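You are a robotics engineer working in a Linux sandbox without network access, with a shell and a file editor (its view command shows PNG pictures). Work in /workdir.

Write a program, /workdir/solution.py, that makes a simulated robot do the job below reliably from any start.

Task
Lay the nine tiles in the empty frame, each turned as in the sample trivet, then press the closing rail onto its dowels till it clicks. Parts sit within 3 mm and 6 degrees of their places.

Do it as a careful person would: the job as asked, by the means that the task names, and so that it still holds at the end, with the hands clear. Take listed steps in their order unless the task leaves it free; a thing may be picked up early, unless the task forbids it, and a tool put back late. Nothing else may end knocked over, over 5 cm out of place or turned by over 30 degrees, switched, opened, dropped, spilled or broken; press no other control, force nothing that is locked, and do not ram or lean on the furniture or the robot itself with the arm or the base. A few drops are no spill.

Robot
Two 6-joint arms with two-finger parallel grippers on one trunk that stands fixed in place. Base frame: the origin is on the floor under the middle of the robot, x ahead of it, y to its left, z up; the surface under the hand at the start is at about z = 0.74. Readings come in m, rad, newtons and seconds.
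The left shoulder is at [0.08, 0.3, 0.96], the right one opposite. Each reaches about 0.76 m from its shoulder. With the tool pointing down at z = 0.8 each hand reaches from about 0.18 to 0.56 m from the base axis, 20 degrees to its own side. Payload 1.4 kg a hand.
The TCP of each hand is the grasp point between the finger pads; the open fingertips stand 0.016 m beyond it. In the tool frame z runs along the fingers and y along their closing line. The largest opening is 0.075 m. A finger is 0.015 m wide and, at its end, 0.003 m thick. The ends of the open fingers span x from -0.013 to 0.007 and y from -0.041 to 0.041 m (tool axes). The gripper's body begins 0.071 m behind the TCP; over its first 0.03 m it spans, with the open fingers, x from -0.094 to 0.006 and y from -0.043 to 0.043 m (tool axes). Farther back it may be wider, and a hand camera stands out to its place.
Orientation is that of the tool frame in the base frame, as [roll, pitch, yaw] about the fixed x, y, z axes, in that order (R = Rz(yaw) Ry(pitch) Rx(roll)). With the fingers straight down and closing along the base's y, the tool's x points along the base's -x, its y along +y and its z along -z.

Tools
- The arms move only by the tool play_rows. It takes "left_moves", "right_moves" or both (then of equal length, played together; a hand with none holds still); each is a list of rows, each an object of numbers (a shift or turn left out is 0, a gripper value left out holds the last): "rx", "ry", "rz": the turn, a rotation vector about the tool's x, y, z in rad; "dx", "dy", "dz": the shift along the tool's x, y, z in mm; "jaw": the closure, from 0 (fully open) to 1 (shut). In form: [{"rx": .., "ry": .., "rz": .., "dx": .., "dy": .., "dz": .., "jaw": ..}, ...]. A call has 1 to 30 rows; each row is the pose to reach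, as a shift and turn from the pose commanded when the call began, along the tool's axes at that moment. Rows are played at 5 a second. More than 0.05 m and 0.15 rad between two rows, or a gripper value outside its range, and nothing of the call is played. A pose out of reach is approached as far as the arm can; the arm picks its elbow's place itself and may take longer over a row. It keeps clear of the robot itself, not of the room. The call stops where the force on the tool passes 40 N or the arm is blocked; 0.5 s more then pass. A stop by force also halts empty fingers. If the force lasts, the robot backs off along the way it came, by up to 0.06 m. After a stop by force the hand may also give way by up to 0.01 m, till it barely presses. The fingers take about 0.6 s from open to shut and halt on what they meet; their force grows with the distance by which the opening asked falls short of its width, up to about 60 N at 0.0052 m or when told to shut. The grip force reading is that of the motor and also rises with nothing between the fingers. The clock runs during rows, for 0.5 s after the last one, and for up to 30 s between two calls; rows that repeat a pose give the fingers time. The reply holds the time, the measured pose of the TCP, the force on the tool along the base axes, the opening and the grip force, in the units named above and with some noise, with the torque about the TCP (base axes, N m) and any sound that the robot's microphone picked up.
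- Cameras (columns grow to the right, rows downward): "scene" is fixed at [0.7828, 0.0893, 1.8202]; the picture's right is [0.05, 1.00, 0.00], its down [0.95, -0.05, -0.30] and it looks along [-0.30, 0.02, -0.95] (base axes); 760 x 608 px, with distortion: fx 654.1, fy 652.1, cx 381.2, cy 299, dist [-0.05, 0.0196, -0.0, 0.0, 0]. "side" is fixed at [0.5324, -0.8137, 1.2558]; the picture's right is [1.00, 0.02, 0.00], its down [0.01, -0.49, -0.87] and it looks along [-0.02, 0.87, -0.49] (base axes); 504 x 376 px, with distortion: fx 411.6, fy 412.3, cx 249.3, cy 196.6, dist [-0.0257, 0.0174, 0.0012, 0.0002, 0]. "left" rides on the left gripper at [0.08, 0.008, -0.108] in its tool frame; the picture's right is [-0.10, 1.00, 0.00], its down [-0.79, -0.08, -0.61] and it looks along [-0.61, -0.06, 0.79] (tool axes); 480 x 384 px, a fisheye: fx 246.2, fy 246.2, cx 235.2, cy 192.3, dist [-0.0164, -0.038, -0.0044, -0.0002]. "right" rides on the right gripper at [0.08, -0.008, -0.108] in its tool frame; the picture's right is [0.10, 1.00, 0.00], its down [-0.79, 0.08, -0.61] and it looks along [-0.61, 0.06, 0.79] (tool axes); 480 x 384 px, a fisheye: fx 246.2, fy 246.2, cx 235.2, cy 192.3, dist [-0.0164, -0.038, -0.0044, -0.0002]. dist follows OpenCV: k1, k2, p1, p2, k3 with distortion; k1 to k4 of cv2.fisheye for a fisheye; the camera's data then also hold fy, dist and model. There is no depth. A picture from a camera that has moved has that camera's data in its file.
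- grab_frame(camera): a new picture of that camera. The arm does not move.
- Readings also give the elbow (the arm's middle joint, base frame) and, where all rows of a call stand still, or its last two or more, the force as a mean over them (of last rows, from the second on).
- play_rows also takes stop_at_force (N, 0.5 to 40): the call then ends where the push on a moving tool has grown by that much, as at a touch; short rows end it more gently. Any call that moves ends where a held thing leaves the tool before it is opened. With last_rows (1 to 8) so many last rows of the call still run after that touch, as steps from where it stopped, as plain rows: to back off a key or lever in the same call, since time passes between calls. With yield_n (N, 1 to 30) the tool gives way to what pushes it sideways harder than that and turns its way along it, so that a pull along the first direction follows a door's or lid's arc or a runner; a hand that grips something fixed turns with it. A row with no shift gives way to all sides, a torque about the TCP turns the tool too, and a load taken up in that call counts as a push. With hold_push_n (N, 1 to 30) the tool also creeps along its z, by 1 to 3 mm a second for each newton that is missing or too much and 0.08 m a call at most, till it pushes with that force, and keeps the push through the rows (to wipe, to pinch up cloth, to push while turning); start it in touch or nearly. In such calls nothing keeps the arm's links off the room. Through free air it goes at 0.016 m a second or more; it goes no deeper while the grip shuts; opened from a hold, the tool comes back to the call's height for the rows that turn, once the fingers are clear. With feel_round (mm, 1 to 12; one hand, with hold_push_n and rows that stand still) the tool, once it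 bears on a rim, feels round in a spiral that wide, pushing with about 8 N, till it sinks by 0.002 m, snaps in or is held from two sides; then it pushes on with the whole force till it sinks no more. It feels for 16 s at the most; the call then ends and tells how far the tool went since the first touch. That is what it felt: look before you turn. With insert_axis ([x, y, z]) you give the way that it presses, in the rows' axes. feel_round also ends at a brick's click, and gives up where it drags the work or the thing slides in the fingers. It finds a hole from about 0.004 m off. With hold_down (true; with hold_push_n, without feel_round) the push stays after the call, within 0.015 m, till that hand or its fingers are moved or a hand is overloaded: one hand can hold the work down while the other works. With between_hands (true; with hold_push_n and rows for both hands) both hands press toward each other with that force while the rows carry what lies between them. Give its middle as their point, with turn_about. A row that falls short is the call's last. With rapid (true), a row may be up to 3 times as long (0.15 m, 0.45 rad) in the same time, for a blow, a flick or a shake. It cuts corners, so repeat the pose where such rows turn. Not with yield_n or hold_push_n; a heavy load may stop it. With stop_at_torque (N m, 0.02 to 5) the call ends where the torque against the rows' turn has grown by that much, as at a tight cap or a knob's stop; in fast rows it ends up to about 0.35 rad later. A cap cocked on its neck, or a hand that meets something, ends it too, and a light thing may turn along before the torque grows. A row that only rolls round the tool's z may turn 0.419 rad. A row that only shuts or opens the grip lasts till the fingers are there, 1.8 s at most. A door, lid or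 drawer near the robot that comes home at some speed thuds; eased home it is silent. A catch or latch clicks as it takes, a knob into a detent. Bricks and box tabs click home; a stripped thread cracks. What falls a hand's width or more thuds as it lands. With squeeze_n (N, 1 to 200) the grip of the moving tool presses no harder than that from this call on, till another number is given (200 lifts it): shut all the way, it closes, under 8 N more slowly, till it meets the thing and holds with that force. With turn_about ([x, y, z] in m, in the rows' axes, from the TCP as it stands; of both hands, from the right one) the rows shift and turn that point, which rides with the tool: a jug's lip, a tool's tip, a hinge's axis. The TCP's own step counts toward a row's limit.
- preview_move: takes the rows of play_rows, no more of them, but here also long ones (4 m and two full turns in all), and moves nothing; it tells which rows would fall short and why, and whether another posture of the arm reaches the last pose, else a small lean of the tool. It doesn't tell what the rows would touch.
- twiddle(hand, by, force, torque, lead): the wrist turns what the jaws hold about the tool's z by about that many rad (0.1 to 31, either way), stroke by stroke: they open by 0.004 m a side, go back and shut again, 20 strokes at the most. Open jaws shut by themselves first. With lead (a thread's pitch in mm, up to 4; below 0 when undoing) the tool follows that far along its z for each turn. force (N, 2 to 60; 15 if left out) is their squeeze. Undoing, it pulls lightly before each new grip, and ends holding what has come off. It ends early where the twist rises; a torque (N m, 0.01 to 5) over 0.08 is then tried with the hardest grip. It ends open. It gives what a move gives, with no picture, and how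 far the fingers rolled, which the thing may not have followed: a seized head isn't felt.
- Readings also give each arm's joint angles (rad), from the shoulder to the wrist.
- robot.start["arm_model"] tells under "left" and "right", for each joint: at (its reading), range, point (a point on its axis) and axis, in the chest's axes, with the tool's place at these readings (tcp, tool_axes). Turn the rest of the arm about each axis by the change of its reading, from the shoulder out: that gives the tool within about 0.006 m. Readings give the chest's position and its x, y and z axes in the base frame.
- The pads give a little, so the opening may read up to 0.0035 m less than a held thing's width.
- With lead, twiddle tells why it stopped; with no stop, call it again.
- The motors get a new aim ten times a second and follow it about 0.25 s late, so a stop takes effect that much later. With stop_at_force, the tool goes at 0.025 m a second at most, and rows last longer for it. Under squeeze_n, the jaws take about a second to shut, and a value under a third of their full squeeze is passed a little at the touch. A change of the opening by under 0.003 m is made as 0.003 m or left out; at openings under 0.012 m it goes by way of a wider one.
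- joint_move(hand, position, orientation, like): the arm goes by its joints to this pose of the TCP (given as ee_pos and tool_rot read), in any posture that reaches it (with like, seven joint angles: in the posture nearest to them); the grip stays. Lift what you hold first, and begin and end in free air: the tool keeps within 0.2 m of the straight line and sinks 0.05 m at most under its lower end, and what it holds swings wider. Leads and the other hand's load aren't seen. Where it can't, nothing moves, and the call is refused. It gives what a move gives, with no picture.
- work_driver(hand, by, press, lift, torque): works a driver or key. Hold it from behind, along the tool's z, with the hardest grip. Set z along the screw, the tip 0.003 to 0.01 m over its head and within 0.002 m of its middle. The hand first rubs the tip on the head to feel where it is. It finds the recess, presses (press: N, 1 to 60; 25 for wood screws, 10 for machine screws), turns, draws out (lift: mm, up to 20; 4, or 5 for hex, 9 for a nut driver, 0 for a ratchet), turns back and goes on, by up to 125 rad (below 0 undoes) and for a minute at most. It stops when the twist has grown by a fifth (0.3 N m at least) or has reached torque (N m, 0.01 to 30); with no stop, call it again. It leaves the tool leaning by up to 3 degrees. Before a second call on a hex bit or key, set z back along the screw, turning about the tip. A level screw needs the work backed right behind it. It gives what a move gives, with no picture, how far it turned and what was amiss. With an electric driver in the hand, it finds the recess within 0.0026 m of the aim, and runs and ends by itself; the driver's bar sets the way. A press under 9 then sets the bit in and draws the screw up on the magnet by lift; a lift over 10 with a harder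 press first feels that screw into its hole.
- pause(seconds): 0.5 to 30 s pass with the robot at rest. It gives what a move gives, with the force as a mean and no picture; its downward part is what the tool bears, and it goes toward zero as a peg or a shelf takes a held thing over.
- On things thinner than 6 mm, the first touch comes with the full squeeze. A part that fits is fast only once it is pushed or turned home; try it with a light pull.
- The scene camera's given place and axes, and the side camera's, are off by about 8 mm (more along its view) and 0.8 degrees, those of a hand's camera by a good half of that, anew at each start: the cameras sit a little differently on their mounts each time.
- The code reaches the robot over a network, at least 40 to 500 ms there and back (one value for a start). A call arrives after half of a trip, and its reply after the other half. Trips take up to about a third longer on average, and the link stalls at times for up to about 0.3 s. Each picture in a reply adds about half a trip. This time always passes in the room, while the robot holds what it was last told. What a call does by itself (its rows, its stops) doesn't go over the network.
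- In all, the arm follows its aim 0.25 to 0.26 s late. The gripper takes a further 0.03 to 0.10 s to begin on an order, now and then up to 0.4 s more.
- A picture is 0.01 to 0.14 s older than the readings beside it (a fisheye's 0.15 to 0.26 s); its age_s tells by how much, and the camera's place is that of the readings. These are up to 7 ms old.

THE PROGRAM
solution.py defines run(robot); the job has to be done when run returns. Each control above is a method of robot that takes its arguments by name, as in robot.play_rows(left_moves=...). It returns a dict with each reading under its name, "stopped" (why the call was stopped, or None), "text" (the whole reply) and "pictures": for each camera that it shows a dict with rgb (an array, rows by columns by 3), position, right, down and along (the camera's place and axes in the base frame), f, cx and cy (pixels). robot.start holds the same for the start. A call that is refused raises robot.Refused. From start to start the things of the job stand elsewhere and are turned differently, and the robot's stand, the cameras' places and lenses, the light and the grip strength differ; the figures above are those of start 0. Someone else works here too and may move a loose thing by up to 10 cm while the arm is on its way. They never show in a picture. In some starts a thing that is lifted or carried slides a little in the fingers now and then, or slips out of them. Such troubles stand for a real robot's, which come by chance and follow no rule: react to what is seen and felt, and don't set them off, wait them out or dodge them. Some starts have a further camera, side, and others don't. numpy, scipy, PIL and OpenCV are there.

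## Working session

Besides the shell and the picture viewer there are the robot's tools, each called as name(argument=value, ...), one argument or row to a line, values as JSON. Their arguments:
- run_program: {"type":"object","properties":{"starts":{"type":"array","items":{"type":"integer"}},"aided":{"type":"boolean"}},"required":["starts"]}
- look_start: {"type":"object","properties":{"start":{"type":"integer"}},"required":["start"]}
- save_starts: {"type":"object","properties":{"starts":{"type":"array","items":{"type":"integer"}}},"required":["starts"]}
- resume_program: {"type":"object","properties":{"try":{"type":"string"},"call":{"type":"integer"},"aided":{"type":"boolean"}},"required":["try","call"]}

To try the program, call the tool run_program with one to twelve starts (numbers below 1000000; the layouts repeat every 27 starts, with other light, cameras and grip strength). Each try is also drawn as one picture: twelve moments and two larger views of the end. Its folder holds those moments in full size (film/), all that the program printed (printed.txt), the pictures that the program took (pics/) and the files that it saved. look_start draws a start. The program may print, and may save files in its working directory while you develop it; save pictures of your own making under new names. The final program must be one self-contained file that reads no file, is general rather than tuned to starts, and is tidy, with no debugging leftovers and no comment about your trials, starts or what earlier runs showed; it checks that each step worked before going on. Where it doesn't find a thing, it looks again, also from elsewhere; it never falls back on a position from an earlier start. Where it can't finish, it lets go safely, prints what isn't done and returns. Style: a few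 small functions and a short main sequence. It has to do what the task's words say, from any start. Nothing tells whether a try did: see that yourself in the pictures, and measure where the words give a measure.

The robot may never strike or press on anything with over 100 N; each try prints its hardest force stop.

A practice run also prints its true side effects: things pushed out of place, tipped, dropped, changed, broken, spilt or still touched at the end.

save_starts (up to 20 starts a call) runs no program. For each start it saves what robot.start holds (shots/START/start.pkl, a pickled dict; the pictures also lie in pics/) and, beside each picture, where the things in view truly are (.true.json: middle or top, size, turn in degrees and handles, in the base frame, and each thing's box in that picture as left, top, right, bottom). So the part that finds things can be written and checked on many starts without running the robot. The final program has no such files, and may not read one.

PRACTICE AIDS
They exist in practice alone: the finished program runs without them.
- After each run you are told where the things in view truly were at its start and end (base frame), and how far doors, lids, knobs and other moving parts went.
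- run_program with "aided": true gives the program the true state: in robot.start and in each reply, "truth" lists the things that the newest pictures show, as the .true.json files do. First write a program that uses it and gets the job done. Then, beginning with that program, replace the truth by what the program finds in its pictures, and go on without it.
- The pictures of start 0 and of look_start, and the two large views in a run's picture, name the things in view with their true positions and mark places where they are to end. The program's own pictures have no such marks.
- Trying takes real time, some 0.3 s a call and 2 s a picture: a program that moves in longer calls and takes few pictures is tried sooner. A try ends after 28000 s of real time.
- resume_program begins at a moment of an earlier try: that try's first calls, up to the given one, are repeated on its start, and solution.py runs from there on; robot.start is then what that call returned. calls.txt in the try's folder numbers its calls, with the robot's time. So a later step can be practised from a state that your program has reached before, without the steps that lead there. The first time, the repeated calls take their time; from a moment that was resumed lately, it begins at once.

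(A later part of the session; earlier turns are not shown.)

```bash
cd /workdir; for s in 54 55 56 59 61 68 71 72 73 75 77 79; do echo "== $s"; grep -h "Trying again\|Not done\|Stopping" runs/020_start$s/printed.txt | cut -c1-140 | sort | uniq -c; done
```

```text
== 54
      1 Trying again: the left arm stopped: stopped in row 6 (left hand): the held thing left the tool; the commanded pose is now the measured one.
== 55
      1 Trying again: the rail is not on both its dowels.
== 56
      1 Trying again: the fingers did not close on the rail.
== 59
      1 Trying again: the rail does not go onto its dowels.
== 61
== 68
== 71
      1 Trying again: the fingers did not get down beside the rail.
      1 Trying again: the rail does not go onto its dowels.
== 72
      1 Trying again: the blue tile does not lie where it was.
== 73
      1 Trying again: the blue tile does not lie where it was.
      1 Trying again: the rail is not on both its dowels.
== 75
      1 Not done: 0 of the tiles are not laid, and the rail is not seen to be home.
      1 Stopping: dev time limit.
      1 Trying again: the fingers did not close on the rail.
      7 Trying again: the fingers did not get down beside the rail.
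      1 Trying again: the rail does not lie where it was.
      1 Trying again: the right arm stopped: stopped in row 1 (right hand): the force on the tool passed its limit at 40 N (the readings are from af
      2 Trying again: the right arm stopped: stopped in row 13 (right hand): the force on the tool passed its limit at 40 N (the readings are from a
      1 Trying again: the right arm stopped: stopped in row 8 (right hand): the force on the tool passed its limit at 40 N (the readings are from af
== 77
== 79
```

```bash
cd /workdir; awk '/STEP [a-z_]* [a-z]* rail/{f=1} f' runs/020_start75/printed.txt | grep -v "tile\|STATE\|MAP" | cut -c1-210 | head -110
```

```text
  946 STEP drag right rail (694.0 -169.5 751.0 y-39.7 t0.0) lean 25 -> None (564.0 -169.5 751.0 y-39.7 t0.0)
  960     p154 rail ag 1.00 [-5.5 -1.5 -10.1 | -0.5 -0.2 -0.3]
  962     p155 rail ag 1.00 [-1.5 1.9 0.8 | 0.7 1.0 0.7]
  985     p157 frame ag 0.95 [-0.3 -0.3 0.1 | -0.1 -0.0 -0.0]
  993 STEP put_down right rail (682.0 -174.4 751.0 y-25.6 t0.0) lean 30 -> None (280.0 0.0 751.0 y90.1 t0.0)
 1006     p158 rail ag 0.60 [36.7 -8.7 -19.8 | -1.6 -11.5 2.5]
 1009     p159 rail ag 0.43 [5.6 2.7 12.2 | 0.9 5.0 -0.2]
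 1013    gap asked 41.0 got 42.2 F 0.0
Trying again: the fingers did not get down beside the rail.
 1033    gap asked 50.2 got 50.2 F 0.6
 1052     p161 frame ag 0.95 [0.1 0.1 -0.1 | -0.0 0.0 -0.0]
 1060 STEP put_down right rail (681.9 -174.3 751.0 y-25.5 t0.0) lean 38 -> None (280.0 0.0 751.0 y90.1 t0.0)
 1072     p162 rail ag 0.53 [45.9 -12.8 -29.4 | -2.4 -13.1 2.3]
 1076     p163 rail ag 0.54 [2.2 1.5 14.4 | 0.1 8.5 -0.2]
 1080    gap asked 41.0 got 42.6 F 0.0
Trying again: the fingers did not close on the rail.
 1120     p165 frame ag 0.94 [-0.2 -0.8 0.1 | 0.1 -0.0 -0.1]
 1128 STEP put_down right rail (675.5 -179.0 751.0 y-23.1 t0.0) lean 30 -> None (280.0 0.0 751.0 y90.1 t0.0)
 1140     p166 rail ag 0.45 [45.1 -14.0 -61.2 | -1.4 -3.4 0.9]
 1143     p167 rail ag 0.42 [-16.1 3.1 20.4 | 0.4 -0.9 -0.3]
 1147    gap asked 41.0 got 40.3 F 0.5
Trying again: the fingers did not get down beside the rail.
 1170    gap asked 48.3 got 48.2 F 0.1
 1189     p169 frame ag 0.95 [-0.3 -0.1 -0.1 | -0.1 0.1 0.0]
 1196 STEP put_down right rail (675.4 -179.3 751.0 y-23.4 t0.0) lean 30 -> None (280.0 0.0 751.0 y90.1 t0.0)
 1208     p170 rail ag 0.46 [42.3 -10.9 -55.8 | 0.4 -3.2 1.6]
 1211     p171 rail ag 0.40 [38.6 6.1 10.9 | 2.3 -3.4 -1.2]
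 1214    gap asked 41.0 got 41.9 F 4.0
Trying again: the fingers did not get down beside the rail.
 1241    gap asked 49.3 got 49.5 F 0.0
 1259     p173 frame ag 0.95 [0.3 0.1 -0.1 | 0.1 0.0 -0.1]
 1266 STEP put_down right rail (675.5 -179.2 751.0 y-23.3 t0.0) lean 30 -> None (280.0 0.0 751.0 y90.1 t0.0)
 1279     p174 rail ag 0.38 [40.2 -13.0 -25.9 | -0.5 -10.8 0.8]
 1282     p175 rail ag 0.55 [-26.2 2.1 14.4 | -2.3 1.8 -2.4]
 1286    gap asked 41.0 got 40.9 F 0.8
Trying again: the fingers did not get down beside the rail.
 1308    gap asked 48.6 got 48.2 F 0.0
 1326     p177 frame ag 0.94 [0.6 1.2 0.2 | -0.1 -0.1 0.1]
 1334 STEP put_down right rail (675.3 -179.4 751.0 y-23.6 t0.0) lean 30 -> None (280.0 0.0 751.0 y90.1 t0.0)
 1346     p178 rail ag 0.28 [-0.5 -7.7 -3.3 | 0.3 -4.9 1.6]
 1349     p179 rail ag 0.45 [38.8 1.5 -21.5 | -1.0 -8.6 0.4]
 1352    gap asked 41.0 got 40.6 F 0.0
Trying again: the fingers did not get down beside the rail.
 1375    gap asked 48.6 got 48.8 F 0.0
 1394     p181 frame ag 0.95 [-0.6 -1.3 -0.2 | 0.0 0.0 -0.2]
 1401 STEP put_down right rail (675.4 -179.7 751.0 y-23.9 t0.0) lean 20 -> None (280.0 0.0 751.0 y90.1 t0.0)
 1414     p182 rail ag 0.37 [24.9 -2.5 -27.9 | 4.0 -11.0 -1.2]
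 1417     p183 rail ag 0.38 [11.0 5.0 1.5 | -1.9 3.1 0.4]
 1421    gap asked 41.0 got 40.9 F 1.8
Trying again: the fingers did not get down beside the rail.
 1444    gap asked 48.3 got 48.8 F 2.7
 1463     p185 frame ag 0.95 [-0.4 -0.5 -0.5 | -0.1 0.1 -0.0]
 1470 STEP put_down right rail (674.6 -181.4 751.0 y-23.7 t0.0) lean 30 -> None (280.0 0.0 751.0 y90.1 t0.0)
 1482     p186 rail ag 0.37 [24.7 -8.0 -37.3 | -0.0 -16.5 -0.6]
 1486    TEXT 730 ['stopped in row 13 (right hand): the force on the tool passed its limit at 40 N (the readings are from after the stop); the commanded pose is now the measured one']
Trying again: the right arm stopped: stopped in row 13 (right hand): the force on the tool passed its limit at 40 N (the readings are from after the stop); the commanded pose is now the measured one.
 1505     p188 frame ag 0.95 [0.3 0.4 0.4 | 0.1 -0.2 0.2]
 1512 STEP put_down right rail (674.9 -180.4 751.0 y-22.5 t0.0) lean 30 -> None (280.0 0.0 751.0 y90.1 t0.0)
 1523     p189 rail ag 0.44 [24.0 -8.3 -39.0 | -0.4 -17.5 -2.3]
 1526    TEXT 742 ['stopped in row 8 (right hand): the force on the tool passed its limit at 40 N (the readings are from after the stop); the commanded pose is now the measured one']
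Trying again: the right arm stopped: stopped in row 8 (right hand): the force on the tool passed its limit at 40 N (the readings are from after the stop); the commanded pose is now the measured one.
 1545     p191 frame ag 0.94 [0.6 0.9 0.1 | -0.1 -0.0 0.1]
 1552 STEP put_down right rail (674.8 -180.7 751.0 y-22.9 t0.0) lean 30 -> None (280.0 0.0 751.0 y90.1 t0.0)
 1563     p192 rail ag 0.56 [28.2 -5.4 -43.0 | 0.8 -18.7 -0.1]
 1567    TEXT 754 ['stopped in row 13 (right hand): the force on the tool passed its limit at 40 N (the readings are from after the stop); the commanded pose is now the measured one']
Trying again: the right arm stopped: stopped in row 13 (right hand): the force on the tool passed its limit at 40 N (the readings are from after the stop); the commanded pose is now the measured one.
 1586     p194 frame ag 0.94 [-0.1 -0.7 0.2 | -0.0 -0.0 -0.2]
 1593 STEP put_down right rail (674.9 -180.4 751.0 y-22.4 t0.0) lean 30 -> None (280.0 0.0 751.0 y90.1 t0.0)
 1604     p195 rail ag 0.39 [22.7 -7.1 -38.1 | -0.5 -16.8 -2.5]
 1608     p196 rail ag 0.23 NOT FOUND
Trying again: the rail does not lie where it was.
 1628     p198 frame ag 0.94 [-0.5 -0.2 -0.1 | 0.0 0.0 -0.0]
 1635 STEP put_down right rail (674.9 -180.3 751.0 y-22.4 t0.0) lean 30 -> None (280.0 0.0 751.0 y90.1 t0.0)
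 1645     p199 rail ag 0.41 [34.0 -3.8 -38.6 | 0.8 -14.2 -0.5]
 1649     p200 rail ag 0.37 [-15.7 -4.0 14.9 | 0.6 0.8 -1.0]
 1652    gap asked 41.0 got 41.9 F 2.0
Trying again: the fingers did not get down beside the rail.
 1675    gap asked 49.6 got 49.5 F 0.0
 1694     p202 frame ag 0.95 [0.1 0.3 -0.1 | -0.0 0.1 -0.0]
 1701 STEP put_down right rail (674.9 -180.4 751.0 y-22.5 t0.0) lean 30 -> None (280.0 0.0 751.0 y90.1 t0.0)
 1713     p203 rail ag 0.27 [44.2 2.8 -42.3 | 3.0 -14.7 0.7]
 1717     p204 rail ag 0.41 [-3.0 -3.2 12.7 | -2.9 5.8 -3.0]
 1719    TEXT 811 ['stopped in row 1 (right hand): the force on the tool passed its limit at 40 N (the readings are from after the stop); the commanded pose is now the measured one']
Trying again: the right arm stopped: stopped in row 1 (right hand): the force on the tool passed its limit at 40 N (the readings are from after the stop); the commanded pose is now the measured one.
Stopping: dev time limit.



                                                                                                                                                                                                                  
```

```bash
cd /workdir; ls; wc -l src/*.py; cat build.sh
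```

```text
O.pkl
an1.py
build.sh
dev_shapes.py
e1.py
e2.py
exp_base.py
g.pkl
geo.pkl
keys.py
kin.py
lay.py
lib.py
m.py
mkres.py
modes.py
mont.py
pics
railset.pkl
runs
shots
solution.py
src
src_v1
src_v2
src_v3
src_v4
start0
sub.py
t1.py
t10.py
t11.py
t12.py
t13.py
t14.py
t15.py
t16.py
t17.py
t18.py
t19.py
t2.py
t20.py
t21.py
t22.py
t23.py
t24.py
t25.py
t26.py
t27.py
t28.py
t3.py
t4.py
t5.py
t6.py
t7.py
t8.py
t9.py
u1.py
u2.py
u3.py
v
vis0.py
x1.py
x2.py
   99 src/a_geom.py
  102 src/b_things.py
  244 src/c_vision.py
  256 src/d_arm.py
  153 src/e_map.py
  229 src/f_plan.py
  359 src/g_skills.py
  124 src/h_main.py
   79 src/z_dev.py
 1645 total
#!/bin/bash
# build.sh out.py [extra files]: joins the parts
out=$1; shift; cat /workdir/src/[a-y]_*.py "$@" > $out
```

```bash
cd /workdir; cat src/a_geom.py src/b_things.py src/c_vision.py
```

```text
"""Lays nine tiles in a trivet frame as in the sample, then presses the closing rail onto its dowels.

The fixed camera maps the table. All close work is steered by the hand cameras, which measure the
things against the fingers. Tiles go in row by row from the back wall: each is set down a little
short of its cell, where there is room for the fingers, and is then pushed home with the fingertips.
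"""
import itertools
from contextlib import suppress
from dataclasses import dataclass, replace

import cv2
import numpy as np
from scipy import fft, ndimage
from scipy.spatial.transform import Rotation

MM = 0.001
DEG = np.pi / 180
QUARTER = np.pi / 2


class Failed(Exception):
    """A step did not work."""


# ---------------------------------------------------------------- poses (4 x 4 matrices)

def shift(x=0.0, y=0.0, z=0.0):
    pose = np.eye(4)
    pose[:3, 3] = x, y, z
    return pose


def turn(x=0.0, y=0.0, z=0.0):
    pose = np.eye(4)
    pose[:3, :3] = cv2.Rodrigues(np.array([x, y, z], float))[0]
    return pose


def inv(pose):
    return np.linalg.inv(pose)


def norm(vectors):
    return np.linalg.norm(vectors, axis=-1)


def apply(pose, points):
    return np.asarray(points) @ pose[:3, :3].T + pose[:3, 3]


def twist(pose):
    """The shift and the rotation vector of a pose."""
    return np.r_[pose[:3, 3], Rotation.from_matrix(pose[:3, :3]).as_rotvec()]


def untwist(six):
    return shift(*six[:3]) @ turn(*six[3:])


def difference(goal, pose):
    """The shift and the turn, along the base axes, that lead from pose to goal."""
    return np.r_[goal[:3, 3] - pose[:3, 3], twist(goal @ inv(pose))[3:]]


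def pose_of(position, axes):
    pose = shift(*position)
    pose[:3, :3] = Rotation.from_matrix(np.transpose(axes)).as_matrix()
    return pose


def yaw_of(pose):
    return np.arctan2(pose[1, 0] - pose[0, 1], pose[0, 0] + pose[1, 1])


def tilt_of(pose):
    return np.arccos(np.clip(pose[2, 2], -1, 1))


def apart(one, other):
    return norm(one[:2, 3] - other[:2, 3])


def level(pose, z):
    """The same place and yaw, lying flat at height z."""
    return shift(pose[0, 3], pose[1, 3], z) @ turn(z=yaw_of(pose))


def above(pose, height):
    return shift(z=height) @ pose


def wrap(angle, period=2 * np.pi):
    return (angle + period / 2) % period - period / 2


def between(corners, count):
    parts = (np.arange(count)[:, None] + 0.5) / count
    return (corners[:-1, None] + parts * np.diff(corners, axis=0)[:, None]).reshape(-1, corners.shape[1])


# ---------------------------------------------------------------- the things and their looks

TABLE = 0.74
THICK = 11 * MM
FLOOR = 10 * MM
PITCH = 51 * MM
DOWEL = 85 * MM
ROW_STOPS = {1: 51 * MM, 0: 0.8 * MM, -1: -49.3 * MM}
CELLS = [(row, column) for row in (1, 0, -1) for column in (1, -1, 0)]

GREY, PINE, WALNUT, CLAY, BLACK = (135, 135, 125), (190, 150, 90), (85, 55, 40), (125, 85, 60), (20, 15, 10)
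BLUE, WHITE, YELLOW, RED, GREEN = (35, 65, 135), (215, 215, 195), (215, 170, 30), (175, 70, 35), (55, 120, 65)


def ring(x, y, radii):
    angles = np.arange(len(radii)) * 2 * np.pi / len(radii)
    return np.c_[x + radii * np.cos(angles), y + radii * np.sin(angles)]


def disc(x, y, radius):
    return ring(x, y, np.full(int(20 + 1.5 * radius), radius))


def mirrored(*half):
    return np.array([*half, *((-x, y) for x, y in half[::-1] if x)], float)


class Shape:
    """Boxes (low corner, high corner, top colour, side colour) and marks on the first one's top, in mm."""

    def __init__(self, name, boxes, marks=(), period=2 * np.pi, margin=0.0, agreement=0.45):
        self.name, self.period, self.margin, self.agreement = name, period, margin, agreement
        self.boxes = [(np.array(low) * MM, np.array(high) * MM, top, 0.7 * np.array(side))
                      for low, high, top, side in boxes]
        self.radius = max(norm(corner[:2]) for box in self.boxes for corner in box[:2])
        low, high = np.array(boxes[0][0][:2]), np.array(boxes[0][1][:2])
        self.paint = np.full((*(np.round(10 * (high - low)).astype(int)[::-1] + 1), 3), boxes[0][2], np.uint8)
        samples = [sample for box in boxes for sample in self.box_edges(*box[:2])]
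        for colour, outline in marks:
            cv2.fillPoly(self.paint, [np.round(160 * (outline - low)).astype(np.int32)], colour, shift=4)
            samples += [(np.r_[point, 0], np.r_[along, 0]) for point, along in self.mark_edges(outline)
                        if np.all((point > low + 1.5) & (point < high - 1.5))]
        self.points, self.along = np.transpose(samples, (1, 0, 2)) * MM

    @staticmethod
    def box_edges(low, high):
        for axis, side, z in itertools.product((0, 1), (low, high), (low[2], high[2])):
            for value in np.linspace(low[axis] + 2, high[axis] - 2, int((high[axis] - low[axis]) / 6) + 3):
                point = np.array([side[0], side[1], z], float)
                point[axis] = value
                yield point, np.eye(3)[axis]

    @staticmethod
    def mark_edges(outline):
        for corner, side in zip(outline, np.roll(outline, -1, 0) - outline):
            for part in np.linspace(0, 1, int(norm(side) / 4) + 3)[1:-1]:
                yield corner + part * side, side / norm(side)


def tile_shape(name, colour, marks, period=2 * np.pi):
    return Shape(name, [((-25, -25, -11), (25, 25, 0), colour, CLAY)], marks, period)


TILES = [
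    tile_shape('blue tile', BLUE, [
        *((colour, disc(-25, -25, r)) for colour, r in ((WHITE, 42), (BLUE, 37.2), (WHITE, 25.3), (GREEN, 15))),
        *((YELLOW, disc(x, y, 2.75)) for x, y in ((4.7, -15.45), (-2.95, -2.95), (-15.45, 4.7))),
        (WHITE, np.array([(5.8, 5.8), (17.4, 10.1), (20.8, 20.8), (10.1, 17.4)]))]),
    tile_shape('yellow tile', YELLOW, [
        (WHITE, mirrored((25, 13.8), (25, 25))), (BLUE, mirrored((25, 17), (25, 25))),
        (WHITE, mirrored((8.1, -25), (15.2, -7.8), (0, 12))), (RED, mirrored((4, -25), (9.55, -8.3), (0, 5.7))),
        (BLUE, disc(18.6, 6.2, 2.65)), (BLUE, disc(-18.6, 6.2, 2.65))]),
    tile_shape('green tile', GREEN, [
        (WHITE, ring(0, 0, np.tile([24.2, 12], 8))), (RED, disc(0, 0, 7.5)), (YELLOW, disc(0, 0, 2.9))], QUARTER),
]
RAIL = Shape('rail', [((-93.5, -8.5, -11), (93.5, 8.5, 0), WALNUT, WALNUT)],
             [(BLACK, disc(85, 0, 3.3)), (BLACK, disc(-85, 0, 3.3))], np.pi, margin=12 * MM, agreement=0.3)
WALL_BOXES = [((76.5, -93.8, 0), (93.8, 93.8, 6), WALNUT, WALNUT), ((-76, 76.5, 0), (76.5, 93.8, 6), WALNUT, WALNUT),
              ((-76, -93.8, 0), (76.5, -76.5, 6), WALNUT, WALNUT)]
FRAME = Shape('frame', [((-93.8, -93.8, -8), (93.8, 93.8, 0), PINE, PINE), *WALL_BOXES], margin=2 * MM, agreement=0.6)
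WALLS = Shape('walls', WALL_BOXES + [((-88, y - 3, 0), (-82, y + 3, 10), PINE, PINE) for y in (85, -85)])
EASEL = Shape('easel', [((-165, -120, -60), (110, 120, 5), WALNUT, WALNUT)])
EASEL_TILT = 55 * DEG
RAIL_SEAT = shift(-DOWEL, 0, THICK) @ turn(z=QUARTER)


def off_seat(pose):
    """How far the right and the left hole of a rail, posed in the frame's axes, are from their places at home."""
    holes = apply(pose, [(DOWEL, 0, 0), (-DOWEL, 0, 0)])
    return norm(holes[holes[:, 1].argsort()] - [(-DOWEL, -DOWEL, THICK), (-DOWEL, DOWEL, THICK)])


@dataclass(eq=False)
class Thing:
    """The pose is that of the middle of the top; the frame's is on its floor, with x toward the back wall."""
    shape: Shape
    pose: np.ndarray

    def moved(self, motion):
        return Thing(self.shape, motion @ self.pose)


# ---------------------------------------------------------------- seeing

OPPONENT = np.array([[0.4, 0.4, 0.4], [0.7, -0.7, 0], [0.4, 0.4, -0.8]], np.float32).T
FREE = np.array([0.02, 0.02, 0.02, 0.1, 0.1, 0.1])
FLAT = np.array([0.02, 0.02, 1e-5, 1e-4, 1e-4, 0.1])
PLAY = np.array([1 * MM, 1 * MM, 1e-5, 1e-4, 1e-4, 0.02])


def project(picture, points):
    """Pixels of points given in the camera's own axes."""
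    x, y, z = np.moveaxis(points, -1, 0)
    k = picture['dist']
    if picture['model'] == 'fisheye':
        r = np.hypot(x, y) + 1e-12
        angle = np.minimum(np.arctan2(r, z), 1.3)
        scale = angle * np.polyval([*k[::-1], 1], angle ** 2) / r
        u, v = x * scale, y * scale
    else:
        x, y = x / z, y / z
        r2 = x * x + y * y
        scale = np.polyval([k[4], k[1], k[0], 1], r2)
        u = x * scale + 2 * k[2] * x * y + k[3] * (r2 + 2 * x * x)
        v = y * scale + 2 * k[3] * x * y + k[2] * (r2 + 2 * y * y)
    return np.stack([picture['f'] * u + picture['cx'], picture['fy'] * v + picture['cy']], -1)


def sample(image, pixels):
    return cv2.remap(image, pixels.astype(np.float32), None, cv2.INTER_LINEAR)


def normals(pixels, ahead):
    along = ahead - pixels
    return np.c_[along[:, 1], -along[:, 0]] / (norm(along)[:, None] + 1e-12)


def camera_pose(picture):
    return pose_of(picture['position'], [picture['right'], picture['down'], picture['along']])


class View:
    """A picture, the camera's pose and the part of the picture that nothing hides."""

    def __init__(self, picture, pose):
        self.picture, self.pose = picture, pose
        self.image = picture['rgb'].astype(np.float32) @ OPPONENT
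        self.clear = np.ones(self.image.shape[:2], np.float32)
        if picture['model'] == 'fisheye':
            v, u = np.indices(self.clear.shape)
            self.clear[np.hypot(u - picture['cx'], v - picture['cy']) > 0.93 * picture['f']] = 0

    def pixels(self, points):
        return project(self.picture, apply(inv(self.pose), points))

    def rays(self, pixels):
        c = self.picture
        undistort = cv2.fisheye.undistortPoints if c['model'] == 'fisheye' else cv2.undistortPoints
        matrix = np.array([[c['f'], 0, c['cx']], [0, c['fy'], c['cy']], [0, 0, 1.0]])
        flat = undistort(pixels.reshape(-1, 1, 2).astype(float), matrix, np.array(c['dist'], float))[:, 0]
        return np.c_[flat, np.ones(len(flat))] @ self.pose[:3, :3].T

    def hide(self, outline):
        """Leaves out what lies within a closed outline in space."""
        pixels = self.pixels(between(np.r_[outline, outline[:1]], 8))
        polygon = [np.round(pixels).astype(np.int32)]
        cv2.fillPoly(self.clear, polygon, 0)
        cv2.polylines(self.clear, polygon, True, 0, 3)

    def hide_thing(self, thing):
        for low, high, _, _ in thing.shape.boxes:
            corners = apply(thing.pose, list(itertools.product(*zip(low, high))))
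            hull = cv2.convexHull(self.pixels(corners).astype(np.float32), returnPoints=False)
            self.hide(corners[hull[:, 0]])


def cast(origin, rays, things):
    """The colour that each ray meets, and after how many of its lengths."""
    colour, depth = np.full((len(rays), 3), GREY, np.float32), np.full(len(rays), np.inf)
    for thing in things:
        start, ways = apply(inv(thing.pose), origin), (rays @ thing.pose[:3, :3]).T + 1e-12
        for index, (low, high, top, side) in enumerate(thing.shape.boxes):
            one, other = (low - start)[:, None] / ways, (high - start)[:, None] / ways
            entries = np.minimum(one, other)
            entry = entries.max(0)
            hit = np.flatnonzero((entry < np.maximum(one, other).min(0)) & (entry > 0) & (entry < depth))
            depth[hit], colour[hit] = entry[hit], side
            hit = hit[entries[2, hit] == entry[hit]]
            u, v = np.round(1e4 * ((start - low)[:2, None] + ways[:2, hit] * entry[hit])).astype(int)
            colour[hit] = top if index else thing.shape.paint[v, u]
    return colour @ OPPONENT, depth


def plane_grid(plane, half, step):
    x, y = (np.arange(-round(h / step), round(h / step) + 1) * step for h in np.broadcast_to(half, 2))
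    return apply(plane, np.stack(np.meshgrid(x, y, 0.0, indexing='ij'), -1)[:, :, 0])


def template(things, plane, eye, step):
    """How the things look on the plane from eye, and which part of that counts."""
    shape = things[0].shape
    grid = plane_grid(plane, shape.radius + shape.margin, step / 2)[:-1, :-1]
    colour, depth = cast(eye, grid.reshape(-1, 3) - eye, things)
    covered = (depth < (np.inf if shape.margin else 1 + 1e-6)).reshape(grid.shape[:2])
    mask = (ndimage.distance_transform_edt(~covered) * step / 2 <= shape.margin).astype(np.float32)
    colour = cv2.GaussianBlur(colour.reshape(grid.shape), (0, 0), 2)
    keep = slice((len(grid) // 2) % 2, None, 2)
    return colour[keep, keep], mask[keep, keep]


def likeness(view, plane, half, step, templates, tint=1):
    """The correlation of each template with the picture at each place of the plane, and those places."""
    size = len(templates[0][1])
    grid = plane_grid(plane, np.asarray(half) + size // 2 * step, step)
    pixels = view.pixels(grid)
    spacing = np.median(norm(np.diff(pixels, axis=1)))
    seen = sample(cv2.GaussianBlur(view.image, (0, 0), 0.3 + 0.6 * spacing), pixels)
    shape = [fft.next_fast_len(n, True) for n in seen.shape[:2]]
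    rows, columns = np.array(seen.shape[:2]) - size + 1

    def spectra(colour, weight):
        colour = colour * np.float32(tint)
        layers = np.dstack([np.ones_like(weight), (colour ** 2).sum(2), colour]) * weight[..., None]
        return fft.rfft2(np.moveaxis(layers, 2, 0), shape)

    picture, scores = spectra(seen, sample(view.clear, pixels)), []
    for colour, mask in templates:
        model = spectra(colour, mask).conj()
        sums = fft.irfft2(np.array([*(picture * model[0]), *(picture[0] * model[1:]),
                                    (picture[2:] * model[2:]).sum(0)]), shape)[:, :rows, :columns]
        count = np.maximum(sums[0], 1)
        spread = [np.maximum(sums[i] - (sums[i + 1:i + 4] ** 2).sum(0) / count, 0) + 40 * count for i in (1, 5)]
        shared = sums[9] - (sums[2:5] * sums[6:9]).sum(0) / count
        scores.append(shared / np.sqrt(spread[0] * spread[1]) * np.minimum(1, count / mask.sum() / 0.4))
    return np.array(scores), grid[size // 2:size // 2 + rows, size // 2:size // 2 + columns]


def candidates(view, thing, half, swing, riders=(), tint=1):
    """Yields (score, pose) where the thing may lie, within half of its place and swing of its yaw."""
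    shape, plane = thing.shape, thing.pose
    step = min(max(2 * MM, shape.radius / 30), 4 * MM)
    pace = 2.5 * step / shape.radius
    count = int(min(swing, shape.period / 2) / pace + 0.5)
    spins = [turn(z=yaw) for yaw in np.arange(-count, count + 1) * pace]
    eye = view.pose[:3, 3] if np.max(half) < 0.2 else apply(plane, [0, 0, 10.0])
    templates = [template([t.moved(plane @ spin @ inv(plane)) for t in (thing, *riders)], plane, eye, step)
                 for spin in spins]
    scores, places = likeness(view, plane, half, step, templates, tint)
    best = scores.max(0)
    peaks = np.argwhere((best == ndimage.maximum_filter(best, 11)) & (best > 0.4))
    for i, j in sorted(peaks, key=lambda peak: -best[tuple(peak)]):
        yield best[i, j], shift(*places[i, j] - plane[:3, 3]) @ plane @ spins[scores[:, i, j].argmax()]


def find_edges(view, group, others, scale):
    """Seeks the edges of a group of things in the picture, each across its expected place.

    Gives, for the edge points that should show: their thing's number, their place on it, where they were found,
    their normals and their weights.
    """
    eye, scene = view.pose[:3, 3], [*group, *others]
    parts = [np.c_[thing.shape.points, thing.shape.along][::1 if thing is group[0] else 3] for thing in group]
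    owners = np.repeat(np.arange(len(group)), [len(part) for part in parts])
    own, along = np.hsplit(np.vstack(parts), 2)
    points, ahead = (place(group, owners, own + reach * along) for reach in (0, 0.1))
    pixels = view.pixels(points)
    across = normals(pixels, view.pixels(ahead))
    lines = pixels[:, None] + across[:, None] * (np.arange(36)[:, None] - 17.5) * scale / 2
    keep = np.flatnonzero((sample(view.clear, lines[:, 14:22]).min(1) > 0.99)
                          & (cast(eye, points - eye, scene)[1] > 0.995))
    if len(keep) < 12:
        return None
    wanted = cast(eye, view.rays(lines[keep, 10:26]), scene)[0].reshape(-1, 16, 3)
    shows = norm(wanted[:, 9] - wanted[:, 6]) > 25
    if shows.sum() < 12:
        return None
    keep = keep[shows]
    wanted = np.diff(ndimage.gaussian_filter1d(wanted[shows], 2.0, axis=1, mode='nearest'), axis=1)
    seen = np.diff(sample(cv2.GaussianBlur(view.image, (0, 0), 0.6 * scale), lines[keep]), axis=1)
    seen = np.lib.stride_tricks.sliding_window_view(seen, 15, axis=1)
    score = np.einsum('nsck,nkc->ns', seen, wanted / norm(norm(wanted))[:, None, None])
    score /= np.sqrt((seen ** 2).sum((2, 3)) + 30)
    peak = (score[:, 1:-1] - 0.0006 * (np.arange(19) - 9) ** 2).argmax(1) + 1
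    before, top, after = (score[np.arange(len(peak)), peak + i] for i in (-1, 0, 1))
    offset = peak - 10 + np.clip((after - before) / np.maximum(4 * top - 2 * (before + after), 1e-6), -1, 1)
    found = pixels[keep] + across[keep] * offset[:, None] * scale / 2
    return owners[keep], own[keep], found, across[keep], top ** 2 * (top > 0.6)


def place(group, owners, points):
    """Points, each given in the axes of one thing of the group, in the base frame."""
    poses = np.array([thing.pose for thing in group])[owners]
    return np.einsum('nij,nj->ni', poses[:, :3, :3], points) + poses[:, :3, 3]


def displaced(group, twists):
    """The group, moved as a whole by the first twist, and each further thing also by a twist of its own."""
    motion = group[0].pose @ untwist(twists[0]) @ inv(group[0].pose)
    return [group[0].moved(motion), *(Thing(rider.shape, motion @ rider.pose @ untwist(own))
                                      for rider, own in zip(group[1:], twists[1:]))]


def fit(view, thing, others=(), riders=(), slack=FREE, scales=(3, 2, 1.4, 1, 1)):
    """The pose that brings the edges of a thing and its riders onto those in the picture, and the share that agree."""
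    group, stiffness = [thing, *riders], np.r_[slack, np.tile(PLAY, len(riders))] ** -2
    x, numbers = np.zeros((len(group), 6)), np.arange(len(group))[:, None]
    for scale in scales:
        edges = find_edges(view, displaced(group, x), others, scale)
        if edges is None:
            return thing.pose, 0.0
        owners, points, found, across, weight = edges
        nudges = [0, *(1e-5 * axis * which for which in (numbers == 0, numbers > 0) for axis in np.eye(6))]
        miss, *nudged = [((view.pixels(place(displaced(group, x + nudge), owners, points)) - found) * across).sum(1)
                         for nudge in nudges[:13 if riders else 7]]
        slopes = (np.array(nudged) - miss) / 1e-5
        slope = np.vstack([slopes[:6], *(slopes[6:] * (owners == number) for number in numbers[1:])])
        for width in (4, 2, 1, 0.7, 0.5, 0.5):
            trust = slope * weight / (1 + (miss / (width * scale)) ** 2) ** 2 / scale ** 2
            change = -np.linalg.solve(trust @ slope.T + np.diag(stiffness), trust @ miss + x.ravel() * stiffness)
            x, miss = x + change.reshape(-1, 6), miss + change @ slope
    return thing.pose @ untwist(x[0]), np.mean((np.abs(miss) < 0.8) & (weight > 0))


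def guesses(view, thing, half, swing, riders):
    """Poses to try: the expected one, and for each likely place, one for a moved thing and one for a turned camera."""
    yield thing.pose
    eye = view.pose[:3, 3]
    for _, pose in itertools.islice(candidates(view, thing, half, swing, riders), 3):
        yield pose
        if apart(pose, thing.pose) > 12 * MM:
            one, other = thing.pose[:3, 3] - eye, pose[:3, 3] - eye
            yield shift(*eye) @ turn(*np.cross(one / norm(one), other / norm(other))) @ shift(*-eye) @ thing.pose


def locate(view, thing, others=(), riders=(), half=15 * MM, swing=6 * DEG, slack=FREE):
    """The thing's pose in the view, sought at and round its expected one; None if it does not show there."""
    best, least = None, thing.shape.agreement
    for guess in guesses(view, thing, half, swing, riders):
        carried = [rider.moved(guess @ inv(thing.pose)) for rider in riders]
        pose, agreement = fit(view, Thing(thing.shape, guess), others, carried, slack)
        if agreement > least:
            best, least = pose, agreement + 0.02
        if agreement > 0.75:
            break
    return best
```

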